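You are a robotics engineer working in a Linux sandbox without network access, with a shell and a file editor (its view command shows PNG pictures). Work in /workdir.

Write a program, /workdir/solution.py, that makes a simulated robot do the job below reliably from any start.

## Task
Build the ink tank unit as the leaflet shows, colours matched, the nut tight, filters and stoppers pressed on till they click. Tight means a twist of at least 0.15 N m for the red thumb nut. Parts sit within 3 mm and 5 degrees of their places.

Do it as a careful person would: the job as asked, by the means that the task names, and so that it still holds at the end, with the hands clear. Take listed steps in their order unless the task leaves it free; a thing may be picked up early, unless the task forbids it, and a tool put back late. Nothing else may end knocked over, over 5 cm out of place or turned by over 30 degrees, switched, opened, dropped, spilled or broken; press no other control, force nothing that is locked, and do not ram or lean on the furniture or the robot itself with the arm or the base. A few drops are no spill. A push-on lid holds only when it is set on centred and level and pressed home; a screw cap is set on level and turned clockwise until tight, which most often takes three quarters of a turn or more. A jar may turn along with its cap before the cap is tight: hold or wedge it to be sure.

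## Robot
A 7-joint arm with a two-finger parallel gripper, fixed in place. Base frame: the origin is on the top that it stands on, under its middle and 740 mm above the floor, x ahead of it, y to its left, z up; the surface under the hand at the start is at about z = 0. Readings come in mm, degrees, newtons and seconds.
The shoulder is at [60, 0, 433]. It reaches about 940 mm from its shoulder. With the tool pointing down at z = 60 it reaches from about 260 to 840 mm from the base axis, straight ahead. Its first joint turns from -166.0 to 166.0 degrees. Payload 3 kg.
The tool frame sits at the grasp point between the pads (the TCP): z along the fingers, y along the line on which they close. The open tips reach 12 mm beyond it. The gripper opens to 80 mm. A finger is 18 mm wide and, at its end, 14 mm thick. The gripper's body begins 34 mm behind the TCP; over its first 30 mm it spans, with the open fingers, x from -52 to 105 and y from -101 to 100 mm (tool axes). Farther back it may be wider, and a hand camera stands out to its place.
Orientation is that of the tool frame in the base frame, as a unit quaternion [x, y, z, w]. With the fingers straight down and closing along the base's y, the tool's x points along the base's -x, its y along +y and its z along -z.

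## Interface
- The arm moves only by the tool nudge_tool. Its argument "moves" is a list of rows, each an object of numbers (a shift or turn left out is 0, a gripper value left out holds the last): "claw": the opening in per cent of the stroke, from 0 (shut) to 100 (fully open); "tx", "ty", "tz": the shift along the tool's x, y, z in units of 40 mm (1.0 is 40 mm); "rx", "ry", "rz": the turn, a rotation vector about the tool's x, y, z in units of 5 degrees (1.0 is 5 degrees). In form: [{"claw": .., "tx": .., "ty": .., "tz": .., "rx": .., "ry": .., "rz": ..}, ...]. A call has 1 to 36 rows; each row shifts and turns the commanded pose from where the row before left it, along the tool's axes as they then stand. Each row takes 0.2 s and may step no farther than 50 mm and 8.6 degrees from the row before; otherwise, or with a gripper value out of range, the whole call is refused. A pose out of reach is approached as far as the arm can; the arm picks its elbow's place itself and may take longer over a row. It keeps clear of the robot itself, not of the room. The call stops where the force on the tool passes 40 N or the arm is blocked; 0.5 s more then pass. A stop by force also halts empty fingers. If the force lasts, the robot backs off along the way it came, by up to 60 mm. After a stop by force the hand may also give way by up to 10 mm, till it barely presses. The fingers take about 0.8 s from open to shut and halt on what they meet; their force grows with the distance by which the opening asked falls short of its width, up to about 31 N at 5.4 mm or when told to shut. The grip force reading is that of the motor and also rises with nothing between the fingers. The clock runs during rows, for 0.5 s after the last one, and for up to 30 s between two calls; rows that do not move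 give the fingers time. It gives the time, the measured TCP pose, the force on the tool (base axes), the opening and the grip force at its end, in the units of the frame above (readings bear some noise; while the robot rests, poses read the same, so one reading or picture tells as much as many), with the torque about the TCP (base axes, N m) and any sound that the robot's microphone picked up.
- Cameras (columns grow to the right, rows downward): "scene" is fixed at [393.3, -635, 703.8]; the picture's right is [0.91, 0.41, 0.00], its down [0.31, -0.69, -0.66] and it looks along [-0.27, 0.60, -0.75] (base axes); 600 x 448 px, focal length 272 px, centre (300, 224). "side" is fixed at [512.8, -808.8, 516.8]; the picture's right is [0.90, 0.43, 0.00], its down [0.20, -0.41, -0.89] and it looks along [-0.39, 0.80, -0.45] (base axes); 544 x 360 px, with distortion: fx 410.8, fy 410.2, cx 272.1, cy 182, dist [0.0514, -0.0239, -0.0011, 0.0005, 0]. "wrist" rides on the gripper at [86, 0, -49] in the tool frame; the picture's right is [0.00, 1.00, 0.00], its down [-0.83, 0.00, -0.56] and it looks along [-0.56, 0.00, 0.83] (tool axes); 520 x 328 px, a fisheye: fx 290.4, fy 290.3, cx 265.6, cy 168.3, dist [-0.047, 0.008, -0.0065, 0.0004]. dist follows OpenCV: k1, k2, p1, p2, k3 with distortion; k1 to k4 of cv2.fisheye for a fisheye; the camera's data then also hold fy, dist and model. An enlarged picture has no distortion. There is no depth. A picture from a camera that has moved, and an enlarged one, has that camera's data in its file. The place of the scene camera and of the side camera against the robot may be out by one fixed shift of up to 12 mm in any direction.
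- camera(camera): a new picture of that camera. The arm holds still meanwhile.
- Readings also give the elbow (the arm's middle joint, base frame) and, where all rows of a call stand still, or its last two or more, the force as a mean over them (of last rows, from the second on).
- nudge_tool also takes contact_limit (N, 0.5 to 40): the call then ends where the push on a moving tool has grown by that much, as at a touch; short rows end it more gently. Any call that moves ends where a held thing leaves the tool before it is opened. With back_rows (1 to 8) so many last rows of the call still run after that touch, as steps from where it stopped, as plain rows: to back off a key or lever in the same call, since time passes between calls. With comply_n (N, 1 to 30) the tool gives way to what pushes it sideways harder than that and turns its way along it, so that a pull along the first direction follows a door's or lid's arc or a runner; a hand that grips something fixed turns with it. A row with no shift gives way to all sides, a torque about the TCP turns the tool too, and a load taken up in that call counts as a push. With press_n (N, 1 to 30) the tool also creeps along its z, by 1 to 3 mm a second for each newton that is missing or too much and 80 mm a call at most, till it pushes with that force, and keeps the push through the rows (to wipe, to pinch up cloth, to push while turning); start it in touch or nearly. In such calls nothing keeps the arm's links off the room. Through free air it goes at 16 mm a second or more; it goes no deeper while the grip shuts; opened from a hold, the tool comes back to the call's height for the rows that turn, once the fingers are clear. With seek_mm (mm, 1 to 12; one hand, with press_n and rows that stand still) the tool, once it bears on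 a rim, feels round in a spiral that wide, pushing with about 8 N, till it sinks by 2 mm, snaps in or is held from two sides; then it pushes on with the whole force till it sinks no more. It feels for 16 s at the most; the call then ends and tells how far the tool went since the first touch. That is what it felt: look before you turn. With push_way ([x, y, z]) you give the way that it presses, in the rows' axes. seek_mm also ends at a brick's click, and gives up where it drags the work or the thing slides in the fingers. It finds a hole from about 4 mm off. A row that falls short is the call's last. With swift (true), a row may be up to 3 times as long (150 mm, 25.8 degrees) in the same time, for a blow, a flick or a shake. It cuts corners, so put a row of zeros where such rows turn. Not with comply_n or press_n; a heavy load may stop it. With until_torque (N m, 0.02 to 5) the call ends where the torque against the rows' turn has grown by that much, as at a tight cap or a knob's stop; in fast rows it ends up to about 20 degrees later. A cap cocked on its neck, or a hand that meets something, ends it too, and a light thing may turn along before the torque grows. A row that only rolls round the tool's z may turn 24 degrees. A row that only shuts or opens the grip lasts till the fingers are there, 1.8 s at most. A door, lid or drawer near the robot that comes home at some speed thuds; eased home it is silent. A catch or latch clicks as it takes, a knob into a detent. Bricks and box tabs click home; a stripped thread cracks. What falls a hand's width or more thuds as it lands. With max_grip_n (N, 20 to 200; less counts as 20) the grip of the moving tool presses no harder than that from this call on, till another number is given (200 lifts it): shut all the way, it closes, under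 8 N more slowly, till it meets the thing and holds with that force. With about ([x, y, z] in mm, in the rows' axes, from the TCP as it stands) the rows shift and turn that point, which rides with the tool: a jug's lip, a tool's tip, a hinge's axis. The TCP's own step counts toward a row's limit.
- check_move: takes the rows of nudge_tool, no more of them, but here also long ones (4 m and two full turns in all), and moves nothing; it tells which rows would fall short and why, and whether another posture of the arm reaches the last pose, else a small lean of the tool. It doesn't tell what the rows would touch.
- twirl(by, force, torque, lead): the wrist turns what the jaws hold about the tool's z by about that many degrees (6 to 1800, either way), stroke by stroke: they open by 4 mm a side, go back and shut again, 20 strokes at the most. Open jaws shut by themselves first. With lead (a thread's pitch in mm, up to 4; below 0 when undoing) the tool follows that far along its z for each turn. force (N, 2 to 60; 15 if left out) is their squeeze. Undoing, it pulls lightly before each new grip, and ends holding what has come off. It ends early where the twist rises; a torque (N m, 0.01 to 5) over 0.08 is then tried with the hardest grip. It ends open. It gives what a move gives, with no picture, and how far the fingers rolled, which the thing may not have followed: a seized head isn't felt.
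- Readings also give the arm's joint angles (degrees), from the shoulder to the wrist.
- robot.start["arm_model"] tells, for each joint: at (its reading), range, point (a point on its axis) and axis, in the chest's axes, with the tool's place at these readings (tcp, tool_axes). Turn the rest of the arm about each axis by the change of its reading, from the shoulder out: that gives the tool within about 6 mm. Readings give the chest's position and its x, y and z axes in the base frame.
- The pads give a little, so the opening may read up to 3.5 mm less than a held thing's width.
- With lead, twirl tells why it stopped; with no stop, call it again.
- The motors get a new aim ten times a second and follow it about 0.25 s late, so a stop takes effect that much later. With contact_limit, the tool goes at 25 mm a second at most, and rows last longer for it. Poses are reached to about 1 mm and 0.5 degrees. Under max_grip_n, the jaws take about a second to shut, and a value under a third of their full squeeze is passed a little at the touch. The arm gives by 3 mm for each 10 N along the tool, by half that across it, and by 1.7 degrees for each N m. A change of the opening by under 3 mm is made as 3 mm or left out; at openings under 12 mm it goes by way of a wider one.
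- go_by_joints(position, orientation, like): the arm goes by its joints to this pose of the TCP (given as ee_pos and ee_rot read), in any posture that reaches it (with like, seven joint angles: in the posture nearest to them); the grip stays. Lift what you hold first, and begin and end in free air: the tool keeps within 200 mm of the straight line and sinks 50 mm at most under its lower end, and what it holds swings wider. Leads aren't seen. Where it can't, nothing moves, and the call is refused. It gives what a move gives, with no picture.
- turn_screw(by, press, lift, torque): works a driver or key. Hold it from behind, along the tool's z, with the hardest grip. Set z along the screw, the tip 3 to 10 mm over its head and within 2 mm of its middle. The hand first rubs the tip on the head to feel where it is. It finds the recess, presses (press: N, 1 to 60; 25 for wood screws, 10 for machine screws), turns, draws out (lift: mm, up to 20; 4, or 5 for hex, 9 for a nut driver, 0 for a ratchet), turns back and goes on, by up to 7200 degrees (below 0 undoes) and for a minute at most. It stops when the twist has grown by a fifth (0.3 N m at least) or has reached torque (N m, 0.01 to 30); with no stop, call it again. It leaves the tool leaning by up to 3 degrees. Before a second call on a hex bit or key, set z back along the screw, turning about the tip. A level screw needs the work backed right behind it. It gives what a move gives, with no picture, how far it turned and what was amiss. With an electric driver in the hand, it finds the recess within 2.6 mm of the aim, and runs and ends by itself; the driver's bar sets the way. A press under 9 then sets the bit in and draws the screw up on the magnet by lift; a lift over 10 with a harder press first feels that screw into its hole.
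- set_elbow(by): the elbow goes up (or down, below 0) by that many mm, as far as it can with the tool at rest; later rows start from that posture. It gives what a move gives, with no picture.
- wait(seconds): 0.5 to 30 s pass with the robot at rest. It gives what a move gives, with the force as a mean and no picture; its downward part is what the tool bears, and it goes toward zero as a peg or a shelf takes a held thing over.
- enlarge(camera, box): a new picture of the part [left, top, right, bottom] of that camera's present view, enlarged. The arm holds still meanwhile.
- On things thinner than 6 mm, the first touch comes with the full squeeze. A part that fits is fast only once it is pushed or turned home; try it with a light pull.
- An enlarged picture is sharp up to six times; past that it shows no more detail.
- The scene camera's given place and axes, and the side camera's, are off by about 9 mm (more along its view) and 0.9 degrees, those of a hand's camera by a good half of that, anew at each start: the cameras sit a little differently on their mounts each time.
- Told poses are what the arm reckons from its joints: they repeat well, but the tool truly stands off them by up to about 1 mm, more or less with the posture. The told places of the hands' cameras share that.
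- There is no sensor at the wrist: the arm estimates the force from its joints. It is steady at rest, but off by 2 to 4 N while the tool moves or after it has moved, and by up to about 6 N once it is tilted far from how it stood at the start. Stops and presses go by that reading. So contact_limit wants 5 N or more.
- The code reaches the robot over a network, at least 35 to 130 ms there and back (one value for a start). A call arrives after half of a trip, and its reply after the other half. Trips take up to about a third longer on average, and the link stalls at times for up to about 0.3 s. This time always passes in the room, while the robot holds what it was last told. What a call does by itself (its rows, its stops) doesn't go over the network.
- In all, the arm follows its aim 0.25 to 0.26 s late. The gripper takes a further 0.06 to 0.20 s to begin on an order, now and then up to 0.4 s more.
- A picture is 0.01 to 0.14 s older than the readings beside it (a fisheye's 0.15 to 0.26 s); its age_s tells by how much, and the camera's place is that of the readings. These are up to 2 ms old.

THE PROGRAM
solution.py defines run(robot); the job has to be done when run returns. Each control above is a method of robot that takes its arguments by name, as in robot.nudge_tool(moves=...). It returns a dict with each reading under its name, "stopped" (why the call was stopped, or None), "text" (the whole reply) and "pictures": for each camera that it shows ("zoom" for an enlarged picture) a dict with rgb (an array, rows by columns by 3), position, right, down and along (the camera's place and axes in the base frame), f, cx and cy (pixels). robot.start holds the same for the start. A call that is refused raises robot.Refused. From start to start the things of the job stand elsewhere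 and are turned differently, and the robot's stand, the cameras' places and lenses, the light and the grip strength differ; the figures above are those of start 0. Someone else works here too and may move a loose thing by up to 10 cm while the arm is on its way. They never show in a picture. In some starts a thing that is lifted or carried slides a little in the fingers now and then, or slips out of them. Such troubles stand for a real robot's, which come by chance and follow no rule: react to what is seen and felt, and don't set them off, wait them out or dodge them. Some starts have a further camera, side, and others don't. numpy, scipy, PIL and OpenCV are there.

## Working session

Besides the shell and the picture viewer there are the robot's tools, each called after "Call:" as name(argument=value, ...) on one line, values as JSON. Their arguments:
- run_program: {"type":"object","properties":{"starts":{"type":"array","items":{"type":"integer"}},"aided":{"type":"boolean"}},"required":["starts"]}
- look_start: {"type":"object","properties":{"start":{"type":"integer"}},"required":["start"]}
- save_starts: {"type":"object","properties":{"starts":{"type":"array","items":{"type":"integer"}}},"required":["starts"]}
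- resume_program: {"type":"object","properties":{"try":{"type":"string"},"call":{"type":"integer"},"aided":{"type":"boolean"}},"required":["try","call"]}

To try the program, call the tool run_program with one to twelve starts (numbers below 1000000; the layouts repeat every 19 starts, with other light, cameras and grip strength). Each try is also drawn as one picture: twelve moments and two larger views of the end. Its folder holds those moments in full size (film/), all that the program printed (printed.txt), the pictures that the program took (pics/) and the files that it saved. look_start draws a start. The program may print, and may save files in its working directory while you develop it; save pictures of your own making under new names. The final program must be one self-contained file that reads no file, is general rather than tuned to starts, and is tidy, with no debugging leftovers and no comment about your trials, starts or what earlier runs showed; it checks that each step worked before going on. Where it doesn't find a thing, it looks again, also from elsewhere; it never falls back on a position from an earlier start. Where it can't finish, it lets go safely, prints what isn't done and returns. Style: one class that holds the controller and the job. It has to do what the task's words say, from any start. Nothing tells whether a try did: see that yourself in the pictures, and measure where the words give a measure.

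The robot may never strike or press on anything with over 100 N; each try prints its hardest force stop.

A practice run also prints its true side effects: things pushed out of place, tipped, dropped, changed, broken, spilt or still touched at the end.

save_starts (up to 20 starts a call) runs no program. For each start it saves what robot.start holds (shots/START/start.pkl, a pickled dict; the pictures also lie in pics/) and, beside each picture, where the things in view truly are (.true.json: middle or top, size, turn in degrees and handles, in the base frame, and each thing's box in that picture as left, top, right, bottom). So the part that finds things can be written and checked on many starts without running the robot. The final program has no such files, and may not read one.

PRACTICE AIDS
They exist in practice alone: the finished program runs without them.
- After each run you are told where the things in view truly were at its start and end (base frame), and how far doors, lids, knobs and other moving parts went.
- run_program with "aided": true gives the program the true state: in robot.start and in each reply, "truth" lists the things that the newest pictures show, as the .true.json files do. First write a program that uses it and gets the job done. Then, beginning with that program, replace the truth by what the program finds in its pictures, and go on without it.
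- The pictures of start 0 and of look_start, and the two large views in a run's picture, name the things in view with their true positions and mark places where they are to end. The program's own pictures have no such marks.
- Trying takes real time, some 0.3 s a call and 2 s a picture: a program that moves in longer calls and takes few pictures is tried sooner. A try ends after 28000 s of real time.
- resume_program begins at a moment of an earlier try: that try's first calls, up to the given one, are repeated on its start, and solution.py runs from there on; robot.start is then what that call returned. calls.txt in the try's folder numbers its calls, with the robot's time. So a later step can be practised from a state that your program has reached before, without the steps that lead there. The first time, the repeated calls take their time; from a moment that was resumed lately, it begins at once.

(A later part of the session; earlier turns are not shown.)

```bash
cd /workdir && cat src/h_job.py
```

```text
    # ------------------------------------------------------------------ handling

    def lower(self, goal, slow):
        """Goes down to the goal, the last `slow` mm gently. Gives the height that is left if a touch stops it."""
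        way = self.tool[:3, 3] - goal[:3, 3]
        above = pose(unit(way) * min(slow, np.linalg.norm(way))) @ goal
        reply = self.nudge(self.rows(above, 5.0) + self.rows(goal, 1.5, start=above), contact_limit=TOUCH)
        *aside, left = (self.tool - goal)[:3, 3]
        if max(np.linalg.norm(aside), abs(left) / 2) > 3 and not reply["stopped"]:
            raise RuntimeError("the arm doesn't reach down there")
        return left if reply["stopped"] or left > 2 else 0.0

    def press(self, force, rows=({},) * 10, **options):
        """Pushes straight down."""
        return self.nudge(list(rows), press_n=force, push_way=(-self.tool[2, :3]).tolist(), **options)

    def check_hold(self):
        if self.gap < self.held.width - 4:
            raise RuntimeError(f"the {self.held.name} slipped in the fingers")

    def let_go(self, slack, rise):
        """Opens the fingers a little, notes where the part stays and goes up."""
        thing, self.held = self.held, None
        self.place(thing, self.tool @ thing.grip, 2.0)
        self.set_opening(max(thing.width + slack, self.gap))
        self.line(raised(self.tool, rise), 10.0)

    def rise(self):
        for station in self.way_up():
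            self.line(station, 10.0)

    def close_on(self, thing, take):
        """Shuts the fingers on a thing, after a last look at it from just above."""
        thing.failed.append(take.tool)
        self.set_opening(take.opening)
        self.go(take.joints)
        before = thing.pose
        if thing.colour == "wood":
            self.watch_trays([self.look(take.tool[:3, 3], 250)])
        else:
            fit = self.settled(thing, before, [self.look(self.middle(thing), CLOSE_UP[thing.kind][1])])
            if fit.views and fit.share < SEEN - 0.1:
                raise RuntimeError(f"the {thing.name} is no longer where it was")
            self.place(thing, fit.pose)
        change = thing.pose @ np.linalg.inv(before)
        goal = change @ take.tool
        if np.linalg.norm(turn_of(change)) > 8 or np.linalg.norm((goal - take.tool)[:3, 3]) > 4:
            raise RuntimeError(f"the {thing.name} has shifted")
        self.line(change @ take.start)
        if self.lower(goal, 4.0) > 3.0:
            raise RuntimeError(f"something was in the way of the fingers at the {thing.name}")
        miss = np.linalg.inv(self.tool) @ goal
        self.held, thing.grip, thing.width = thing, pose((0, -miss[1, 3], 0)) @ miss @ take.grip, take.width
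        self.set_opening(0)
        self.rest()
        if not max(take.width - 4, 0.8) < self.gap < take.span + 1.5:
            self.let_go(SLACK, 0)
            raise RuntimeError(f"the fingers didn't get a good hold of the {thing.name}")
        thing.width = min(take.width, self.gap + 2.5)
        thing.failed.clear()

    def pick(self, thing, take):
        self.close_on(thing, take)
        self.rise()
        self.check_hold()

    def check_grip(self):
        """Sees how the part lies in the fingers."""
        thing = self.held
        self.check_hold()
        frame = self.tool @ thing.grip
        view = self.look(self.middle(thing, frame), {"tank": 130, "bar": 200}.get(thing.kind, 45))
        pads, fits, view.hand = self.tool @ pose((0, 0, PAD_Z)), [], view.hand[:6]
        slips = [(0, 0, 1), (0, 4, 1), (0, 0, 6)] + [(turn, 8, 6) for turn in (0, 10, -10, 22, -22, 40, -40)]
        cases = [((0, turn, 0), search, (1.2, 0.3, 1.2, 0.7, play, 0.7)) for turn, search, play in slips]
        cases += [((x, 0, z), 2, (1.2, 1.2, 1.2, 6, 6, 6))
                   for x, z in product((-9, 9), repeat=2) if thing.kind in TURNED]
        for turn, search, spread in cases:
            guess = pads @ pose(turn=turn) @ np.linalg.inv(pads) @ frame
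            fits.append(self.fit(thing, guess, [view], search, spread, pads, slop=0.1))
            fits[-1].evidence -= 0.1 * sum(spread)
            if fits[0].share > SEEN + 0.3:
                break
        best = best_of(fits)
        if best.share < SEEN - 0.1:
            raise RuntimeError(f"I can't make out how the {thing.name} lies in the fingers")
        thing.grip = np.linalg.inv(self.tool) @ best.pose

    def lay_down(self):
        """Lays the held part on a clear place, so that it is well to take again."""
        thing = self.held
        plans = (self.laying(thing, thing.grip, thing.width, *rests) for rests in self.resting_poses(thing))
        plan = next(filter(None, plans), None)
        if plan is None:
            raise RuntimeError(f"I find no place to lay the {thing.name} down")
        self.go(plan.joints)
        self.check_hold()
        self.lower(raised(plan.tool, -4.0), 14.0)
        self.let_go(SLACK, APPROACH)

    def cramped(self):
        """Whether the unit has been moved so near the robot's stand or the leaflet that the hand lacks room."""
        boxes = self.obstacles(*(thing for thing in self.things.values() if thing is not self.leaflet))
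        here, there = box_gaps(raised(np.array([[self.holder.pose], [self.holder.home]]), 195),
                               np.array([(125.0, 125.0, 135.0)]), boxes)
        return here < min(there - (25 if self.things["clamp bar"].seated else 4), 10)

    def slide(self, thing, way, turn=np.zeros(3)):
        """Slides the unit or a tray as far along a way as one grasp allows. Tells whether there was such a grasp."""
        start, cargo, grasps, plans = thing.pose, self.cargo(thing), self.grasps(thing.kind, thing.pose), []
        steps = np.array([pose(start[:3, 3] + share * way, share * turn) @ pose(-start[:3, 3])
                          for share in np.linspace(0, 1, 11)])
        boxes, free = self.obstacles(thing, *cargo), self.clear_steps(thing, steps)
        for grasp in grasps:
            grasp.cost += abs(np.cross((grasp.tool - start)[:3, 3], unit(way))[2]) / 20
        for take in self.takes(thing, grasps)[:40]:
            tools = steps @ take.tool
            clear = free & (self.clearance(tools, boxes, take.opening) > 1) & self.follow(tools, take.joints)[1]
            count = np.argmin(np.append(clear, False))
            if (count - 1) / 10 * np.linalg.norm(way) > 12:
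                plans.append((take.cost - count, take, steps[count - 1]))
        if plans:
            _, take, change = min(plans, key=lambda plan: plan[0])
            try:
                self.close_on(thing, take)
                self.nudge(self.rows(change @ self.tool, 4.0), contact_limit=SLIDE)
            finally:
                if self.held:
                    self.let_go(SLACK, APPROACH)
                for part in cargo * (thing is not self.holder):
                    part.pose = thing.pose @ np.linalg.inv(start) @ part.pose
        return bool(plans)

    def slide_back(self):
        """Slides the unit towards its place. Tells whether there was a way to.

        The hand goes a little farther, as the unit lags behind it. It doesn't turn the unit by the nut.
        """
        holder = self.holder
        way = (holder.home - holder.pose)[:3, 3] * (1, 1, 0)
        turn = turn_of(holder.home @ np.linalg.inv(holder.pose)) * (not self.things["thumb nut"].begun)
        holder.tries, holder.doubt = holder.tries + 1, 5.0
        slid = self.slide(holder, way + 15 * unit(way), turn)
        self.locate(holder)
        return slid

    def drag(self, bar):
        """Drags the bar a little way with a light press on its top. Tells whether there was a way to."""
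        plan = self.dragging(bar)
        if plan:
            self.set_opening(0)
            self.go(plan.joints)
            self.line(raised(plan.tool, APPROACH - 10))
            self.lower(raised(plan.tool, -4.0), 8.0)
            self.place(bar, plan.shift @ bar.pose, 5.0)
            self.press(DRAG, self.rows(plan.shift @ self.tool, 2.0))
            self.line(raised(self.tool, APPROACH), 10.0)
        return plan is not None

    def make_ready(self, thing):
        """Gets a part that can't go straight into the unit a step on: lays it anew, drags it, or slides a tray away."""
        take = next(filter(None, (self.roundabout_take(thing, awkward) for awkward in range(3))), None)
        if thing.kind == "bar" and (not take or toppled(thing, thing.pose)) and self.drag(thing):
            return
        if (not take or take.cost > 20) and any(self.slide(tray, way) for tray, way in self.tray_shifts(thing)):
            return
        if not take:
            raise RuntimeError(f"I find no way to take the {thing.name}")
        self.pick(thing, take)
        self.lay_down()

    # ------------------------------------------------------------------ assembling

    def sight_unit(self, thing):
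        """Renews from here where the unit stands, and the tank on which a part is to sit. Gives the picture."""
        view = self.look(self.seat(thing)[:3, 3], 160)
        level = raised(self.holder.pose, TABLE - self.holder.pose[2, 3])
        fit = best_of(self.fit(self.holder, level, [view], search, (3, 3, 0.4, 0.05, 0.05, 1), slop=0.05)
                      for search in (0, 6))
        if fit.share < SEEN - 0.15:
            self.holder.doubt = 5.0
            raise RuntimeError("the unit is no longer where it was")
        self.place(self.holder, fit.pose)
        if thing.kind in PORT_Y:
            tank = self.things[f"{thing.colour} tank"]
            fit = self.fit(tank, tank.pose, [view], 1, (0.5, 0.5, 0.2, 0.2, 0.2, 0.7), slop=0.05)
            if fit.share > SEEN:
                self.place(tank, fit.pose)
        return view

    def over_seat(self, thing, frame):
        """How high a part at this pose is above its seat, or None if it isn't in line with that."""
        offset = np.linalg.inv(self.seat(thing)) @ frame
        upright = (abs(offset[2, 2]) if thing.kind in ("nut", "bar") else offset[2, 2]) > 0.985
        x, y, z = self.middle(thing, offset)
        return z - MIDDLE[thing.kind] if upright and np.hypot(x, y) < 4 else None

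    def sight_in(self, thing):
        """Brings the held part over its seat by sight. Gives the tool's pose with the part home."""
        for _ in range(3):
            plan = self.setting(thing, thing.grip, thing.width, spare=-0.3)
            if plan.cost == np.inf or not self.fit_grip(thing.kind, thing.grip):
                raise RuntimeError(f"the {thing.name} can't be set in as it is held")
            self.go(plan.joints)
            planned = self.seat(thing) @ plan.spin @ np.linalg.inv(thing.grip)
            self.check_grip()
            self.sight_unit(thing)
            goal = self.seat(thing) @ plan.spin @ np.linalg.inv(thing.grip)
            change = np.linalg.inv(planned) @ goal
            if np.linalg.norm(change[:3, 3]) < 4 and np.linalg.norm(turn_of(change)) < 3:
                self.line(raised(goal, self.tool[2, 3] - goal[2, 3]))
                return goal
        raise RuntimeError(f"the {thing.name} doesn't stay put in the fingers")

    def set_on(self, thing):
        """Feels the held part onto its seat, and presses it on if it is one that clicks."""
        entry, clicks = ENTRY[thing.kind], thing.kind in PORT_Y
        for _ in range(3):
            goal = self.sight_in(thing)
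            self.clicked = False
            if self.lower(raised(goal, entry - 2), 6.0) < 0.5:
                self.lower(raised(goal, -1.0), 6.0)
            self.check_hold()
            if self.tool[2, 3] - goal[2, 3] > (8.0 if thing.kind == "nut" else 2.0) or clicks and not self.clicked:
                self.press(PRESS[thing.kind], seek_mm=3 if thing.kind in TURNED else 4)
                self.check_hold()
            left = self.tool[2, 3] - goal[2, 3]
            if self.clicked or left < (entry - 1.5 if thing.kind in TURNED else 3.0):
                thing.begun = True
                return
            self.line(raised(self.tool, HOVER[thing.kind] - left), 10.0)
        raise RuntimeError(f"the {thing.name} doesn't go in")

    def height_on_seat(self, thing):
        """How far above its seat a part stands, as seen from here."""
        view, seat = self.sight_unit(thing), self.seat(thing)
        if thing.kind in TURNED:
            view = self.look(self.middle(thing, seat), 70)
        tilt = 3 if thing.kind in TURNED else 1
        fit = best_of(self.fit(thing, raised(seat, height), [view], search, (0.5, 0.5, 3, tilt, tilt, 1), slop=0.2)
                      for height in (0, 3, 6, 9) for search in (0, 2))
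        height = self.over_seat(thing, fit.pose)
        if fit.share < SEEN + (0.08 if thing.kind == "stopper" else -0.05) or height is None:
            thing.begun = False
            raise RuntimeError(f"I don't see the {thing.name} on its seat")
        self.place(thing, raised(seat, height), 0.3)
        return height

    def come_over(self, thing, tools, opening):
        """Takes the empty hand above the best of some poses at a part on its seat. Gives that pose, set by sight."""
        joints, costs = self.ways_down(tools, self.obstacles(thing), opening, HOVER[thing.kind])
        if thing.kind == "nut":
            costs += self.twirl_costs(joints)
        if costs.min() == np.inf:
            raise RuntimeError(f"I find no way to the {thing.name}")
        self.set_opening(opening)
        self.go(joints[costs.argmin()])
        before = thing.pose[:3, 3]
        self.height_on_seat(thing)
        goal = pose(thing.pose[:3, 3] - before) @ tools[costs.argmin()]
        self.line(raised(goal, self.tool[2, 3] - goal[2, 3]))
        return goal

    def tighten(self, nut):
        """Runs the nut down the stud till the twist is reached. Tells whether it was."""
        if self.held is None:
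            grips = spun(hand_pose(carry(nut.pose, (0, 0, GRIP_AT["nut"][0] + PAD_Z)), 0), 20)
            if self.lower(self.come_over(nut, grips, nut.width + 12), 4.0) > 2:
                raise RuntimeError("something was in the way of the fingers at the nut")
            self.held, nut.grip = nut, np.linalg.inv(self.tool) @ nut.pose
        start, tight = self.tool[:2, 3], False
        for _ in range(14):
            tight = "rose to the torque" in self.note(self.robot.twirl(by=300, torque=TIGHT, lead=THREAD_PITCH))["text"]
            if tight or self.room(self.joints)[:6].min() < 3 or np.linalg.norm(self.tool[:2, 3] - start) > 4:
                break
        self.let_go(SLACK, HOVER["nut"])
        return tight

    def press_home(self, thing):
        """Presses on a part's top with the shut fingers. Tells whether it clicked."""
        top = carry(thing.pose, (0, 0, TURNED[thing.kind][-1][2]))
        self.clicked = False
        self.lower(raised(self.come_over(thing, spun(hand_pose(top + (0, 0, FINGER_TIP), 0), 15), 0.0), -5.0), 9.0)
        self.press(PRESS[thing.kind] + 2)
        self.line(raised(self.tool, HOVER[thing.kind]), 10.0)
        return self.clicked

    def make_fast(self, thing):
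        """Lets go of a part on its seat, tightens it or presses it home, and checks that it sits."""
        if thing.kind == "nut":
            sits = self.tighten(thing) and self.height_on_seat(thing) < 1.8
        elif thing.kind in PORT_Y:
            self.clicked &= self.held is thing
            if self.held:
                self.let_go(RELEASE, HOVER[thing.kind])
                self.place(thing, raised(self.seat(thing), 2.0), 0.3)
            sits = self.clicked or self.press_home(thing) or self.press_home(thing) or self.height_on_seat(thing) < 0.7
        else:
            if self.held:
                self.let_go(SLACK, 45.0)
            sits = thing.begun = self.height_on_seat(thing) < (4.0 if thing.kind == "bar" else 2.0)
        if not sits:
            raise RuntimeError(f"the {thing.name} doesn't sit fast yet")
        self.place(thing, self.seat(thing), 0.3)
        thing.seated = True

    # ------------------------------------------------------------------ the job

    def work_on(self, thing):
        """One go at a part: finds it, takes it, and builds it in or lays it down better."""
        if self.holder.doubt > 1:
            self.locate(self.holder)
        while self.cramped() and self.holder.tries < MOST_TRIES:
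            if self.held:
                self.lay_down()
            if not self.slide_back():
                break
        if not (self.held or thing.begun):
            self.locate(thing)
            height = self.over_seat(thing, thing.pose)
            thing.begun = height is not None and height < (ENTRY[thing.kind] if thing.kind in TURNED else 2.0) and (
                thing.kind != "tank" or thing.pose[:3, 1] @ self.holder.pose[:3, 1] > 0)
        if not (self.held or thing.begun):
            self.watch_tanks(self.middle(thing))
            take = self.direct_take(thing)
            if not take:
                return self.make_ready(thing)
            self.pick(thing, take)
        if not thing.begun:
            self.set_on(thing)
        self.make_fast(thing)

    def recover(self):
        """Gets the hand up after something went wrong, and empty unless it is the unit that has moved."""
        thing = self.held
        if thing:
            height = self.over_seat(thing, self.tool @ thing.grip)
            if thing.begun or height is not None and height < ENTRY[thing.kind] - 1.5:
                self.let_go(RELEASE if thing.kind in PORT_Y else SLACK, 0.0)
        self.rest()
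        if self.held and self.gap < 2.5:
            self.held, fallen = None, self.tool @ thing.grip
            self.place(thing, raised(fallen, TABLE - corners(self.solids(thing.kind, fallen))[:, 2].min()), 5.0)
            thing.tries -= 0.8
        elif self.held:
            thing.width = min(thing.width, self.gap + 2.5)
        if self.tool[2, 3] < 160:
            self.rise()
        if self.held and self.holder.doubt <= 1:
            self.lay_down()

    def next_part(self):
        """The part to work on: of the first kind that isn't built in, one just lost, else the least troublesome."""
        for kind in ("tank", "bar", "nut", "filter", "stopper"):
            waiting = [thing for thing in self.things.values() if thing.kind == kind and not thing.seated]
            waiting.sort(key=lambda thing: (thing.doubt < 5 or thing.tries > 4, thing.tries // 2))
            if waiting:
                return self.held or waiting[0]
        return None

    def stand_clear(self):
        """Lets go of anything held where it can do no harm, and takes the hand away."""
        def set_down():
            if self.held:
                self.lower(raised(self.tool, -self.tool[2, 3]), 30.0)
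                self.let_go(SLACK, APPROACH)

        for step in (self.recover, lambda: self.held and self.lay_down(), set_down,
                     lambda: self.go_high(heading(self.tool[:3, 3]))):
            with suppress(*self.mishaps):
                step()

    def build(self):
        """The whole job, part by part in the leaflet's order."""
        troubles = 0
        while (thing := self.next_part()) and thing.tries < MOST_TRIES and troubles < MOST_TROUBLES:
            try:
                if troubles:
                    self.recover()
                thing = self.next_part()
                thing.tries += 1
                if self.known_ground is None:
                    self.get_bearings()
                    self.survey()
                self.work_on(thing)
                troubles = 0
            except self.mishaps as trouble:
                print(f"Trouble with the {thing.name}: {trouble}.")
                troubles += 1
        self.stand_clear()
        missing = [thing.name for thing in self.things.values() if thing.kind in ENTRY and not thing.seated]
        print(f"Not done: {', '.join(missing)}." if missing else "The ink tank unit is built.")


def run(robot):
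    InkUnitBuilder(robot).build()
```

```bash
cd /workdir && cat src/c_motion.py src/d_look.py
```

```text
class InkUnitBuilder:
    """The controller (kinematics, planning, moves, sight) and the job."""

    def __init__(self, robot):
        self.robot = robot
        self.mishaps = (RuntimeError, ValueError, cv2.error, robot.Refused)
        names = [("holder", "holder", "magenta"), ("leaflet", "leaflet", None),
                 ("fittings tray", "rack", "wood"), ("tank tray", "tray", "wood")]
        names += [(f"{colour} tank", "tank", colour) for colour in COLOURS] + [("thumb nut", "nut", "red")]
        names += [(f"{colour} {kind}", kind, colour) for kind in ("filter", "stopper") for colour in COLOURS]
        self.things = {name: SimpleNamespace(name=name, kind=kind, colour=colour, pose=None, home=None, grip=None,
                                             width=None, doubt=5.0, tries=0, failed=[], begun=False, seated=False)
                       for name, kind, colour in names + [("clamp bar", "bar", None)]}
        self.holder, self.leaflet = self.things["holder"], self.things["leaflet"]
        self.trays = [thing for thing in self.things.values() if thing.colour == "wood"]
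        self.held, self.clicked, self.known_ground, self.refused = None, False, None, []
        self.note(robot.start)
        self.lens = robot.start["pictures"]["wrist"]
        self.camera = np.linalg.inv(self.tool) @ eye_of(self.lens)
        self.mount = np.zeros(6)
        model = robot.start["arm_model"]
        chest = np.array(robot.start["chest position"], float)
        self.zero, self.limits = np.array(model["at"]), np.array(model["range"])
        self.pivots, self.axes = np.array(model["point"]) + chest, unit(model["axis"])
        self.zero_tool = pose(np.array(model["tcp"]) + chest)
        self.zero_tool[:3, :3] = Rotation.from_matrix(np.array(model["tool_axes"]).T).as_matrix()

    def note(self, reply):
        """Keeps the readings of a reply. A hard knock or a loss ends whatever was being done."""
        self.tool = pose(reply["ee_pos"])
        self.tool[:3, :3] = Rotation.from_quat(reply["ee_rot"]).as_matrix()
        self.joints = np.array(reply["joint angles"], float)
        self.gap = reply["finger_gap"]
        self.listen(str(reply.get("heard")))
        if "passed its limit" in str(reply.get("stopped")):
            self.holder.doubt = 5.0
        if any(words in str(reply.get("stopped")) for words in ("passed its limit", "left the tool")):
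            raise RuntimeError(reply["stopped"].split(";")[0])
        return reply

    def listen(self, sounds):
        """A snap is a part that clicks home. A pop is one that comes loose again, which may be any near the hand."""
        if "snap" in sounds or "pop" in sounds:
            self.clicked = sounds.rfind("snap") > sounds.rfind("pop")
        for part in self.riders(self.holder) * ("pop" in sounds):
            if part.kind in PORT_Y and np.linalg.norm(self.middle(part) - self.tool[:3, 3]) < 70:
                part.seated = False

    # ------------------------------------------------------------------ kinematics

    def forward(self, joints):
        """Tool poses, joint pivots and joint axes for rows of joint angles."""
        moved = np.tile(np.eye(4), (len(joints), 1, 1))
        pivots, axes = [], []
        for angles, pivot, axis in zip((joints - self.zero).T, self.pivots, self.axes):
            pivots.append(moved[:, :3, :3] @ pivot + moved[:, :3, 3])
            axes.append(moved[:, :3, :3] @ axis)
            step = np.tile(np.eye(4), (len(joints), 1, 1))
            step[:, :3, :3] = turns(axis, angles)
            step[:, :3, 3] = pivot - step[:, :3, :3] @ pivot
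            moved = moved @ step
        return moved @ self.zero_tool, np.stack(pivots, 1), np.stack(axes, 1)

    def follow(self, goals, seeds):
        """Joint angles near the seeds for tool poses, and which of the poses they reach."""
        goals = np.array(goals)
        joints = np.array(np.broadcast_to(seeds, (len(goals), 7)), float)
        for _ in range(25):
            tools, pivots, axes = self.forward(joints)
            miss = np.hstack([(goals[:, :3, 3] - tools[:, :3, 3]) / 250,
                              np.radians(turn_of(goals @ np.linalg.inv(tools)))])
            if np.abs(miss).max() < 1e-4:
                break
            jacobian = np.concatenate([np.cross(axes, tools[:, None, :3, 3] - pivots) / 250, axes], 2)
            normal = jacobian.transpose(0, 2, 1) @ jacobian + 2e-4 * np.eye(6)
            step = np.degrees(jacobian @ np.linalg.solve(normal, miss[..., None]))[..., 0]
            joints += step / np.maximum(1, np.abs(step).max(axis=1, keepdims=True) / 15)
            joints = np.clip(joints, self.limits[:, 0] + 1, self.limits[:, 1] - 1)
        return joints, np.linalg.norm(miss, axis=1) < 0.003

    def solutions(self, goals):
        """For each tool pose a row of postures that reach it, spread over the last joint's range, with costs."""
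        shoulder, elbow, wrist, flange = self.pivots[[1, 3, 5, 6]]
        axes, moved = self.axes, (np.array(goals) @ np.linalg.inv(self.zero_tool))[:, None]
        roll = np.arange(self.limits[6, 0] + 8, self.limits[6, 1] - 7, 6.0) - self.zero[6]
        turn = moved[..., :3, :3] @ turns(axes[6], -roll)
        reach = turned(moved[..., :3, :3], flange) + moved[..., :3, 3] + turned(turn, wrist - flange) - shoulder
        fore, upper = wrist - elbow, shoulder - elbow
        cosine = ((fore @ fore + upper @ upper - np.sum(reach * reach, -1))
                  / (2 * np.linalg.norm(fore) * np.linalg.norm(upper)))
        folded = angle_about(axes[3], fore, upper)
        bend = folded - np.sign(folded) * np.degrees(np.arccos(np.where(np.abs(cosine) < 0.99, cosine, np.nan)))
        found = []
        for wrist_branch in (1, -1):
            twist, tilt = two_angles(axes[4], axes[5], -turned(np.swapaxes(turn, -1, -2), reach),
                                     turned(turns(axes[3], -bend), upper) - fore, wrist_branch)
            rest = turn @ turns(axes[5], -tilt) @ turns(axes[4], -twist) @ turns(axes[3], -bend)
            for shoulder_branch in (1, -1):
                pan, lean = two_angles(axes[0], axes[1], axes[2], turned(rest, axes[2]), shoulder_branch)
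                across = turned(turns(axes[1], -lean) @ turns(axes[0], -pan) @ rest, axes[1])
                swivel = angle_about(axes[2], axes[1], across)
                found.append(np.stack([pan, lean, swivel, bend, twist, tilt, roll + 0 * pan], -1))
        middle = self.limits.mean(axis=1)
        joints = (np.concatenate(found, 1) + self.zero - middle + 180) % 360 - 180 + middle
        room, aside = self.room(joints), np.abs(joints[..., 1] * np.sin(np.radians(joints[..., 2])))
        costs = (np.sum(12 / np.maximum(room, 1), -1) + (joints[..., 2] / 45) ** 2 + (joints[..., 4] / 90) ** 2
                 + (aside / 25) ** 2 + np.maximum(-joints[..., 1] - 20, 0) / 5
                 + np.maximum(np.abs(joints[..., 4]) - 90, 0) / 10)
        allowed = (room.min(axis=-1) > 3.5) & (np.abs(joints[..., 2]) < 85) & (joints[..., 1] > -35) & (aside < 45)
        return joints, np.where(allowed, costs, np.inf)

    def room(self, joints):
        """How far joints are from their limits."""
        return np.minimum(joints - self.limits[:, 0], self.limits[:, 1] - joints)

    def postures(self, tools, boxes, starts=None):
        """The best posture at each tool pose, or at its start, from which the arm can come to it, and its cost."""
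        low, costs = self.solutions(tools)
        high, high_costs = (low, costs) if starts is None else self.solutions(starts)
        costs = np.maximum(costs, high_costs) + np.nan_to_num(np.abs(high - low).max(axis=-1), nan=np.inf) ** 2 / 900
        for joints in self.refused:
            costs += 10 * (np.abs(high - joints)[..., :6].max(axis=-1) < 12)
        row, some = np.nonzero(costs < np.minimum(costs.min(axis=1, keepdims=True) + 2.5, 1e3))
        gaps = np.minimum(self.arm_clearance(low[row, some], boxes), self.arm_clearance(high[row, some], boxes))
        total = np.full(costs.shape, np.inf)
        total[row, some] = np.where(gaps > 0, costs[row, some] + 10 / np.maximum(gaps, 1), np.inf)
        return high[np.arange(len(high)), total.argmin(axis=1)], total.min(axis=1)

    # ------------------------------------------------------------------ clearance

    @staticmethod
    def solids(kind, frame, pad=0.0):
        """The boxes that a thing of this kind fills; with the leaflet go the wall behind it and the cupboard above."""
        if kind in TURNED:
            return [b for radius, foot, top, _, _ in TURNED[kind] for b in drum(radius, foot, top, frame, pad)]
        if kind == "bar":
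            return [box(-np.array(BAR_HALF), BAR_HALF, frame, pad)]
        if kind == "tank":
            (x, y), top = TANK_HALF, TANK_HEIGHT + PORT_HEIGHT
            return [box((-x, -y, 0), (x, y, TANK_HEIGHT), frame, pad),
                    box((-3, PORT_Y["filter"] - 3, TANK_HEIGHT), (3, PORT_Y["filter"] + 3, top), frame, pad),
                    *drum(7.5, TANK_HEIGHT, top, frame @ pose((0, PORT_Y["stopper"], 0)), pad)]
        if kind in ("tray", "rack"):
            blocks, cylinders = woodwork(kind)
            return [box(*block, frame, pad) for block in blocks] + [
                b for x, y, radius, top in cylinders for b in drum(radius, 0, top, frame @ pose((x, y, 0)), pad)]
        if kind == "holder":
            return [box((-115, -45, 0), (115, 45, BAY_FLOOR), frame, pad),
                    box((-101, -28.5, 0), (101, 28.5, BAY_RIM), frame, pad),
                    box((-5, -5, 0), (5, 5, POST_TOP), frame, pad), box((-3, -3, 0), (3, 3, STUD_TOP), frame, pad)]
        slope = np.degrees(np.arctan2(LEAFLET_TOP, LEAFLET_RUN))
        half, length = LEAFLET_WIDTH / 2, np.hypot(LEAFLET_RUN, LEAFLET_TOP)
        return [box((-half, 0, -110), (half, length, 0), frame @ pose(turn=(slope, 0, 0)), pad + 6),
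                box((-2000, LEAFLET_DEPTH - 20, -100), (2000, 1000, 2000), frame),
                box((-2000, LEAFLET_DEPTH - 400, CUPBOARD), (2000, 1000, 2000), frame)]

    def obstacles(self, *ignored):
        """The boxes of the robot's stand and of all things but the ignored and the held one."""
        column = pose(self.pivots[0] * (1, 1, 0))
        boxes = [box((-211, -141, 63), (146, 216, 101)), box((-100, -95, 100), (100, 95, 125)),
                 box((-220, 120, 100), (-120, 220, 1500)), *drum(125, 0, 62, pose()),
                 *drum(80, 100, 180, column, sides=20), *drum(94, 180, 490, column)]
        for thing in self.things.values():
            if thing.pose is not None and thing is not self.held and all(thing is not i for i in ignored):
                boxes += self.solids(thing.kind, thing.pose, thing.doubt)
        return boxes

    def floors(self):
        """The boxes of the table and of the trays' floors."""
        return [box((-3000, -3000, -500), (3000, 3000, 0))] + [
            box((*np.negative(TRAY_HALF), -9), (*TRAY_HALF, TRAY_FLOOR - TABLE), tray.pose)
            for tray in self.trays if tray.pose is not None]

    def floor_at(self, point):
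        return TRAY_FLOOR if any(tray.pose is not None and on_tray(tray.pose, point) for tray in self.trays) else TABLE

    @staticmethod
    def hand_boxes(opening, closed=None):
        """The hand's boxes, with a margin on all but the fingers, which may sweep to `closed`."""
        inner, outer = (opening if closed is None else closed) / 2, opening / 2
        boxes = [box((-19, -101, -60), (19, 101, -34), pad=2), box((-26, -101, -80), (26, 101, -48), pad=2),
                 box((-32, -104, -140), (32, 104, -66), pad=3), box((-52, -18, -76), (-20, 18, -42), pad=2),
                 box((-17, -16, -26), (17, 16, 1), pose((86, 0, -49), (0, -34, 0)), 4),
                 box((20, -8, -100), (90, 8, -66), pad=3), box((-48, -48, -262), (48, 48, -100), pad=6)]
        for side in (1, -1):
            boxes += [box((-8.7, side * inner, -6), (8.7, side * (outer + 14.2), FINGER_TIP)),
                      box((-9.5, side * (inner + 6), -14), (9.5, side * (outer + 19), -6)),
                      box((-10.5, side * (inner + 6), -34), (10.5, side * (outer + 26), -14))]
        return boxes

    def clearance(self, tools, boxes, opening, closed=None, load=(), most=25.0):
        """Least gap between the boxes and the hand with its load, for each tool pose."""
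        parts = self.hand_boxes(opening, closed) + list(load)
        frames = np.reshape(tools, (-1, 1, 4, 4)) @ np.array([part[0] for part in parts])
        return box_gaps(frames, np.array([part[1] for part in parts]), boxes, most)

    def arm_clearance(self, joints, boxes):
        """Least gap between the boxes and the forearm, which bulges to one side at the wrist, for each posture."""
        _, pivots, axes = self.forward(joints)
        frames = np.tile(np.eye(4), (len(joints), 1, 1, 1))
        frames[:, 0, :3, :3] = np.stack([np.cross(axes[:, 5], axes[:, 4]), axes[:, 5], axes[:, 4]], 2)
        frames[:, 0, :3, 3] = pivots[:, 5] + 38 * axes[:, 5] - 75 * axes[:, 4]
        return box_gaps(frames, np.array([(52.0, 94.0, 126.0)]), boxes + self.floors(), 25.0)

    def load(self):
        """The held thing's boxes in the tool's frame."""
        return self.solids(self.held.kind, self.held.grip, 1.0) if self.held else []

    # ------------------------------------------------------------------ moves

    def rows(self, goal, step=30.0, turn=6.0, start=None):
        """Rows that lead straight to the goal."""
        change = np.linalg.inv(self.tool if start is None else start) @ goal
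        shift, twist = change[:3, 3], turn_of(change)
        count = int(np.ceil(max(np.linalg.norm(shift) / step, np.linalg.norm(twist) / turn, 1e-6)))
        rows = []
        for done in range(count):
            local = pose(turn=twist * done / count)[:3, :3].T @ shift
            values = np.concatenate([local / 40, twist / 5]) / count
            rows.append(dict(zip(("tx", "ty", "tz", "rx", "ry", "rz"), values.tolist())))
        return rows

    def nudge(self, rows, **options):
        for first in range(0, len(rows), 36):
            reply = self.note(self.robot.nudge_tool(moves=rows[first:first + 36], **options))
            if reply["stopped"]:
                break
        return reply

    def line(self, goal, step=30.0):
        """Goes straight to the goal. A second move makes up for what the arm had given under a push."""
        for _ in range(2):
            if self.nudge(self.rows(goal, step))["stopped"]:
                break
            if np.linalg.norm(self.tool[:3, 3] - goal[:3, 3]) < 4:
                return
        raise RuntimeError("the arm was held up")

    def rest(self):
        self.note(self.robot.wait(seconds=0.5))

    def set_opening(self, opening):
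        self.nudge([{"claw": float(np.clip(opening / 0.8, 0, 100))}])
        if self.held is None and self.gap > opening + 5:
            self.nudge([{"claw": min((self.gap + SLACK) / 0.8, 100)}])
            raise RuntimeError("something is between the fingers")

    def go(self, joints):
        if not self.travel(joints):
            self.refused.append(joints)
            raise RuntimeError("I find no clear way for the arm")

    def path_gaps(self, stations, boxes):
        """Gaps along straight joint moves through the stations."""
        path = []
        for first, second in zip(stations, stations[1:]):
            ends = self.forward(np.array([first, second]))[0][:, :3, 3]
            count = 3 + int(np.abs(second - first).max() / 6 + np.linalg.norm(ends[1] - ends[0]) / 20)
            path.append(np.linspace(first, second, count))
        path = np.vstack(path)
        return np.minimum(self.clearance(self.forward(path)[0], boxes, self.gap, load=self.load()),
                          self.arm_clearance(path, boxes))

    def route(self, joints):
        """Stations of a clear way by the joints from here to there, or None.

        It tries ways over the top first; if none of them is clear, it bends the best one about.
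        """
        boxes = self.obstacles() + self.floors()
        ends = np.array([self.joints, joints])
        tools = self.forward(ends)[0]
        ways = [[]]
        for out, height in product((0, 90), (150, 200, 260, 330, 400)):
            lifts = [pose((*out * unit(tool[:2, 3] - self.pivots[0, :2]), max(0.0, height - tool[2, 3]))) @ tool
                     for tool in tools]
            above, reached = self.follow(lifts, ends)
            for side in np.flatnonzero(~reached):
                lifts[side][:2, 3] = self.pivots[0, :2] + 450 * unit(lifts[side][:2, 3] - self.pivots[0, :2])
                above[side] = self.follow([lifts[side]], ends[side])[0][0]
            above = np.where(np.abs(above - ends)[:, :3].max(axis=1, keepdims=True) < 70, above, ends)
            between = np.array([0, -10, 0, 145, 0, 45, 0]) + above * (1, 0, 0, 0, 0, 0, 1)
            between[:, 0] += above[:, 2]
            ways += [[above[0]], [above[1]], list(above), [above[0], between.mean(axis=0), above[1]],
                     [above[0], *between, above[1]]]
        best, best_gap, chance = None, -np.inf, np.random.default_rng(len(self.refused))

        def bent():
            for _ in range(200):
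                if best_gap < 1:
                    way = np.array(best[1:-1] or [ends.mean(axis=0)])
                    way[chance.integers(len(way))] += chance.normal(0, 8, 7)
                    yield np.clip(way, self.limits[:, 0] + 2, self.limits[:, 1] - 2)

        for way in chain(ways, bent()):
            stations = [ends[0], *way, ends[1]]
            gaps = self.path_gaps(stations, boxes)
            count = np.arange(len(gaps))
            wanted = np.minimum(np.minimum(gaps[0] - 1 + 2 * count, gaps[-1] - 1 + 2 * count[::-1]), 25)
            if np.all(gaps >= wanted):
                return stations
            least = np.min(gaps - np.minimum(wanted, min(gaps[0], gaps[-1], 9) - 1.5))
            if least > best_gap:
                best, best_gap = stations, least
        return best if best_gap > 0 else None

    def hop(self, joints, halvings=3):
        """One straight move by the joints, made in halves if it is refused. Tells whether it got there."""
        goal = self.forward(joints[None])[0][0]
        try:
            reply = self.note(self.robot.go_by_joints(
                position=goal[:3, 3].tolist(), like=joints.tolist(),
                orientation=Rotation.from_matrix(goal[:3, :3]).as_quat().tolist()))
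        except self.robot.Refused:
            return halvings > 0 and all(self.hop(end, halvings - 1) for end in ((self.joints + joints) / 2, joints))
        if reply["stopped"]:
            raise RuntimeError("the arm was held up")
        return True

    def travel(self, joints):
        """Goes by the joints to a posture, round all known things. Tells whether it got there."""
        stations = self.route(joints)
        if stations is None:
            return False
        strides = (50, 50, 50, 50, 50, 50, 100 if self.held else 400)
        for first, second in zip(stations, stations[1:]):
            hops = int(np.ceil(np.max((np.abs(second - first) - 0.5) / strides)))
            if not all(self.hop(end) for end in np.linspace(first, second, hops + 1)[1:]):
                return False
        return True

    # ------------------------------------------------------------------ pictures

    def look(self, target, span):
        """An enlarged picture from the hand's camera that covers `span` round the target."""
        self.rest()
        lens, local = self.lens, carry(np.linalg.inv(self.tool @ self.misfit() @ self.camera), target)
        angle = np.arctan2(np.linalg.norm(local[:2]), local[2])
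        radius = lens["f"] * angle * (1 + np.dot(lens["dist"], angle ** np.arange(2, 9, 2)))
        size = np.array(lens["rgb"].shape[1::-1])
        half = np.clip(lens["f"] * np.arctan2(span / 2, np.linalg.norm(local)), size[0] / 12, size[1] / 2)
        middle = np.clip((lens["cx"], lens["cy"]) + radius * unit(local[:2]), half, size - half)
        window = [int(round(value)) for value in (*(middle - half), *(middle + half))]
        picture = self.robot.enlarge(camera="wrist", box=window)["pictures"]["zoom"]
        hand = [(self.tool @ frame, half + 1) for frame, half in self.hand_boxes(self.gap)[-6:] + self.load()]
        logs = np.log(cv2.GaussianBlur(picture["rgb"].astype(np.float32), (0, 0), 0.8) + 12)
        return self.settle_eye(SimpleNamespace(logs=logs, blurred={}, told=eye_of(picture), tool=self.tool, hand=hand,
                                               f=picture["f"], centre=np.array((picture["cx"], picture["cy"])) - 0.5))

    def face(self, target, distance, slants, unlike=(), ignored=(), towards=None):
        """Takes the camera to a clear view of the target, at one of the slants from the vertical.

        Each slant comes with how far above the picture's middle the target is to lie; a held part hides the middle.
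        It shuns the lines of sight of the views `unlike` and favours the heading `towards`. Tells whether it got there.
        """
        tools, eyes = [], []
        for yaw, (slant, aside) in product(range(0, 360, 20), slants):
            aside = 20 if self.held else aside
            tool = hand_pose((0, 0, 0), yaw, CAMERA_SLANT - slant - aside)
            eye = tool @ self.misfit() @ self.camera @ pose(turn=(aside, 0, 0))
            tools.append(pose(target - carry(eye, (0, 0, distance))) @ tool)
            eyes.append(target - distance * eye[:3, 2])
        tools, boxes = np.array(tools), self.obstacles()
        sights = unit(target - np.array(eyes))
        joints, costs = self.postures(tools, boxes)
        costs += np.abs(joints - self.joints) @ (2, 1, 1, 1, 1, 1, 0.5) / 100
        costs[self.clearance(tools, boxes + self.floors(), self.gap, load=self.load()) < 15] = np.inf
        around = target + 10 * np.array([(0, 0, 0), (1, 0, 0), (-1, 0, 0), (0, 1, 0), (0, -1, 0)])
        screens = self.obstacles(*ignored)
        costs += [20 * hidden(eye, around, screens).mean() for eye in eyes]
        for view in unlike:
            apart = np.degrees(np.arccos(np.clip(sights @ unit(target - view.told[:3, 3]), -1, 1)))
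            costs += np.maximum(45 - apart, 0) / 3
        if towards is not None:
            costs += 6 * (1 - unit(sights[:, :2]) @ unit(towards[:2]))
        if any(costs[index] < np.inf and self.travel(joints[index]) for index in np.argsort(costs)[:6]):
            return True
        flatter = [(slant + 10, aside) for slant, aside in slants if slant < 50]
        return bool(flatter) and self.face(target, distance + 15, flatter, unlike, ignored, towards)
```

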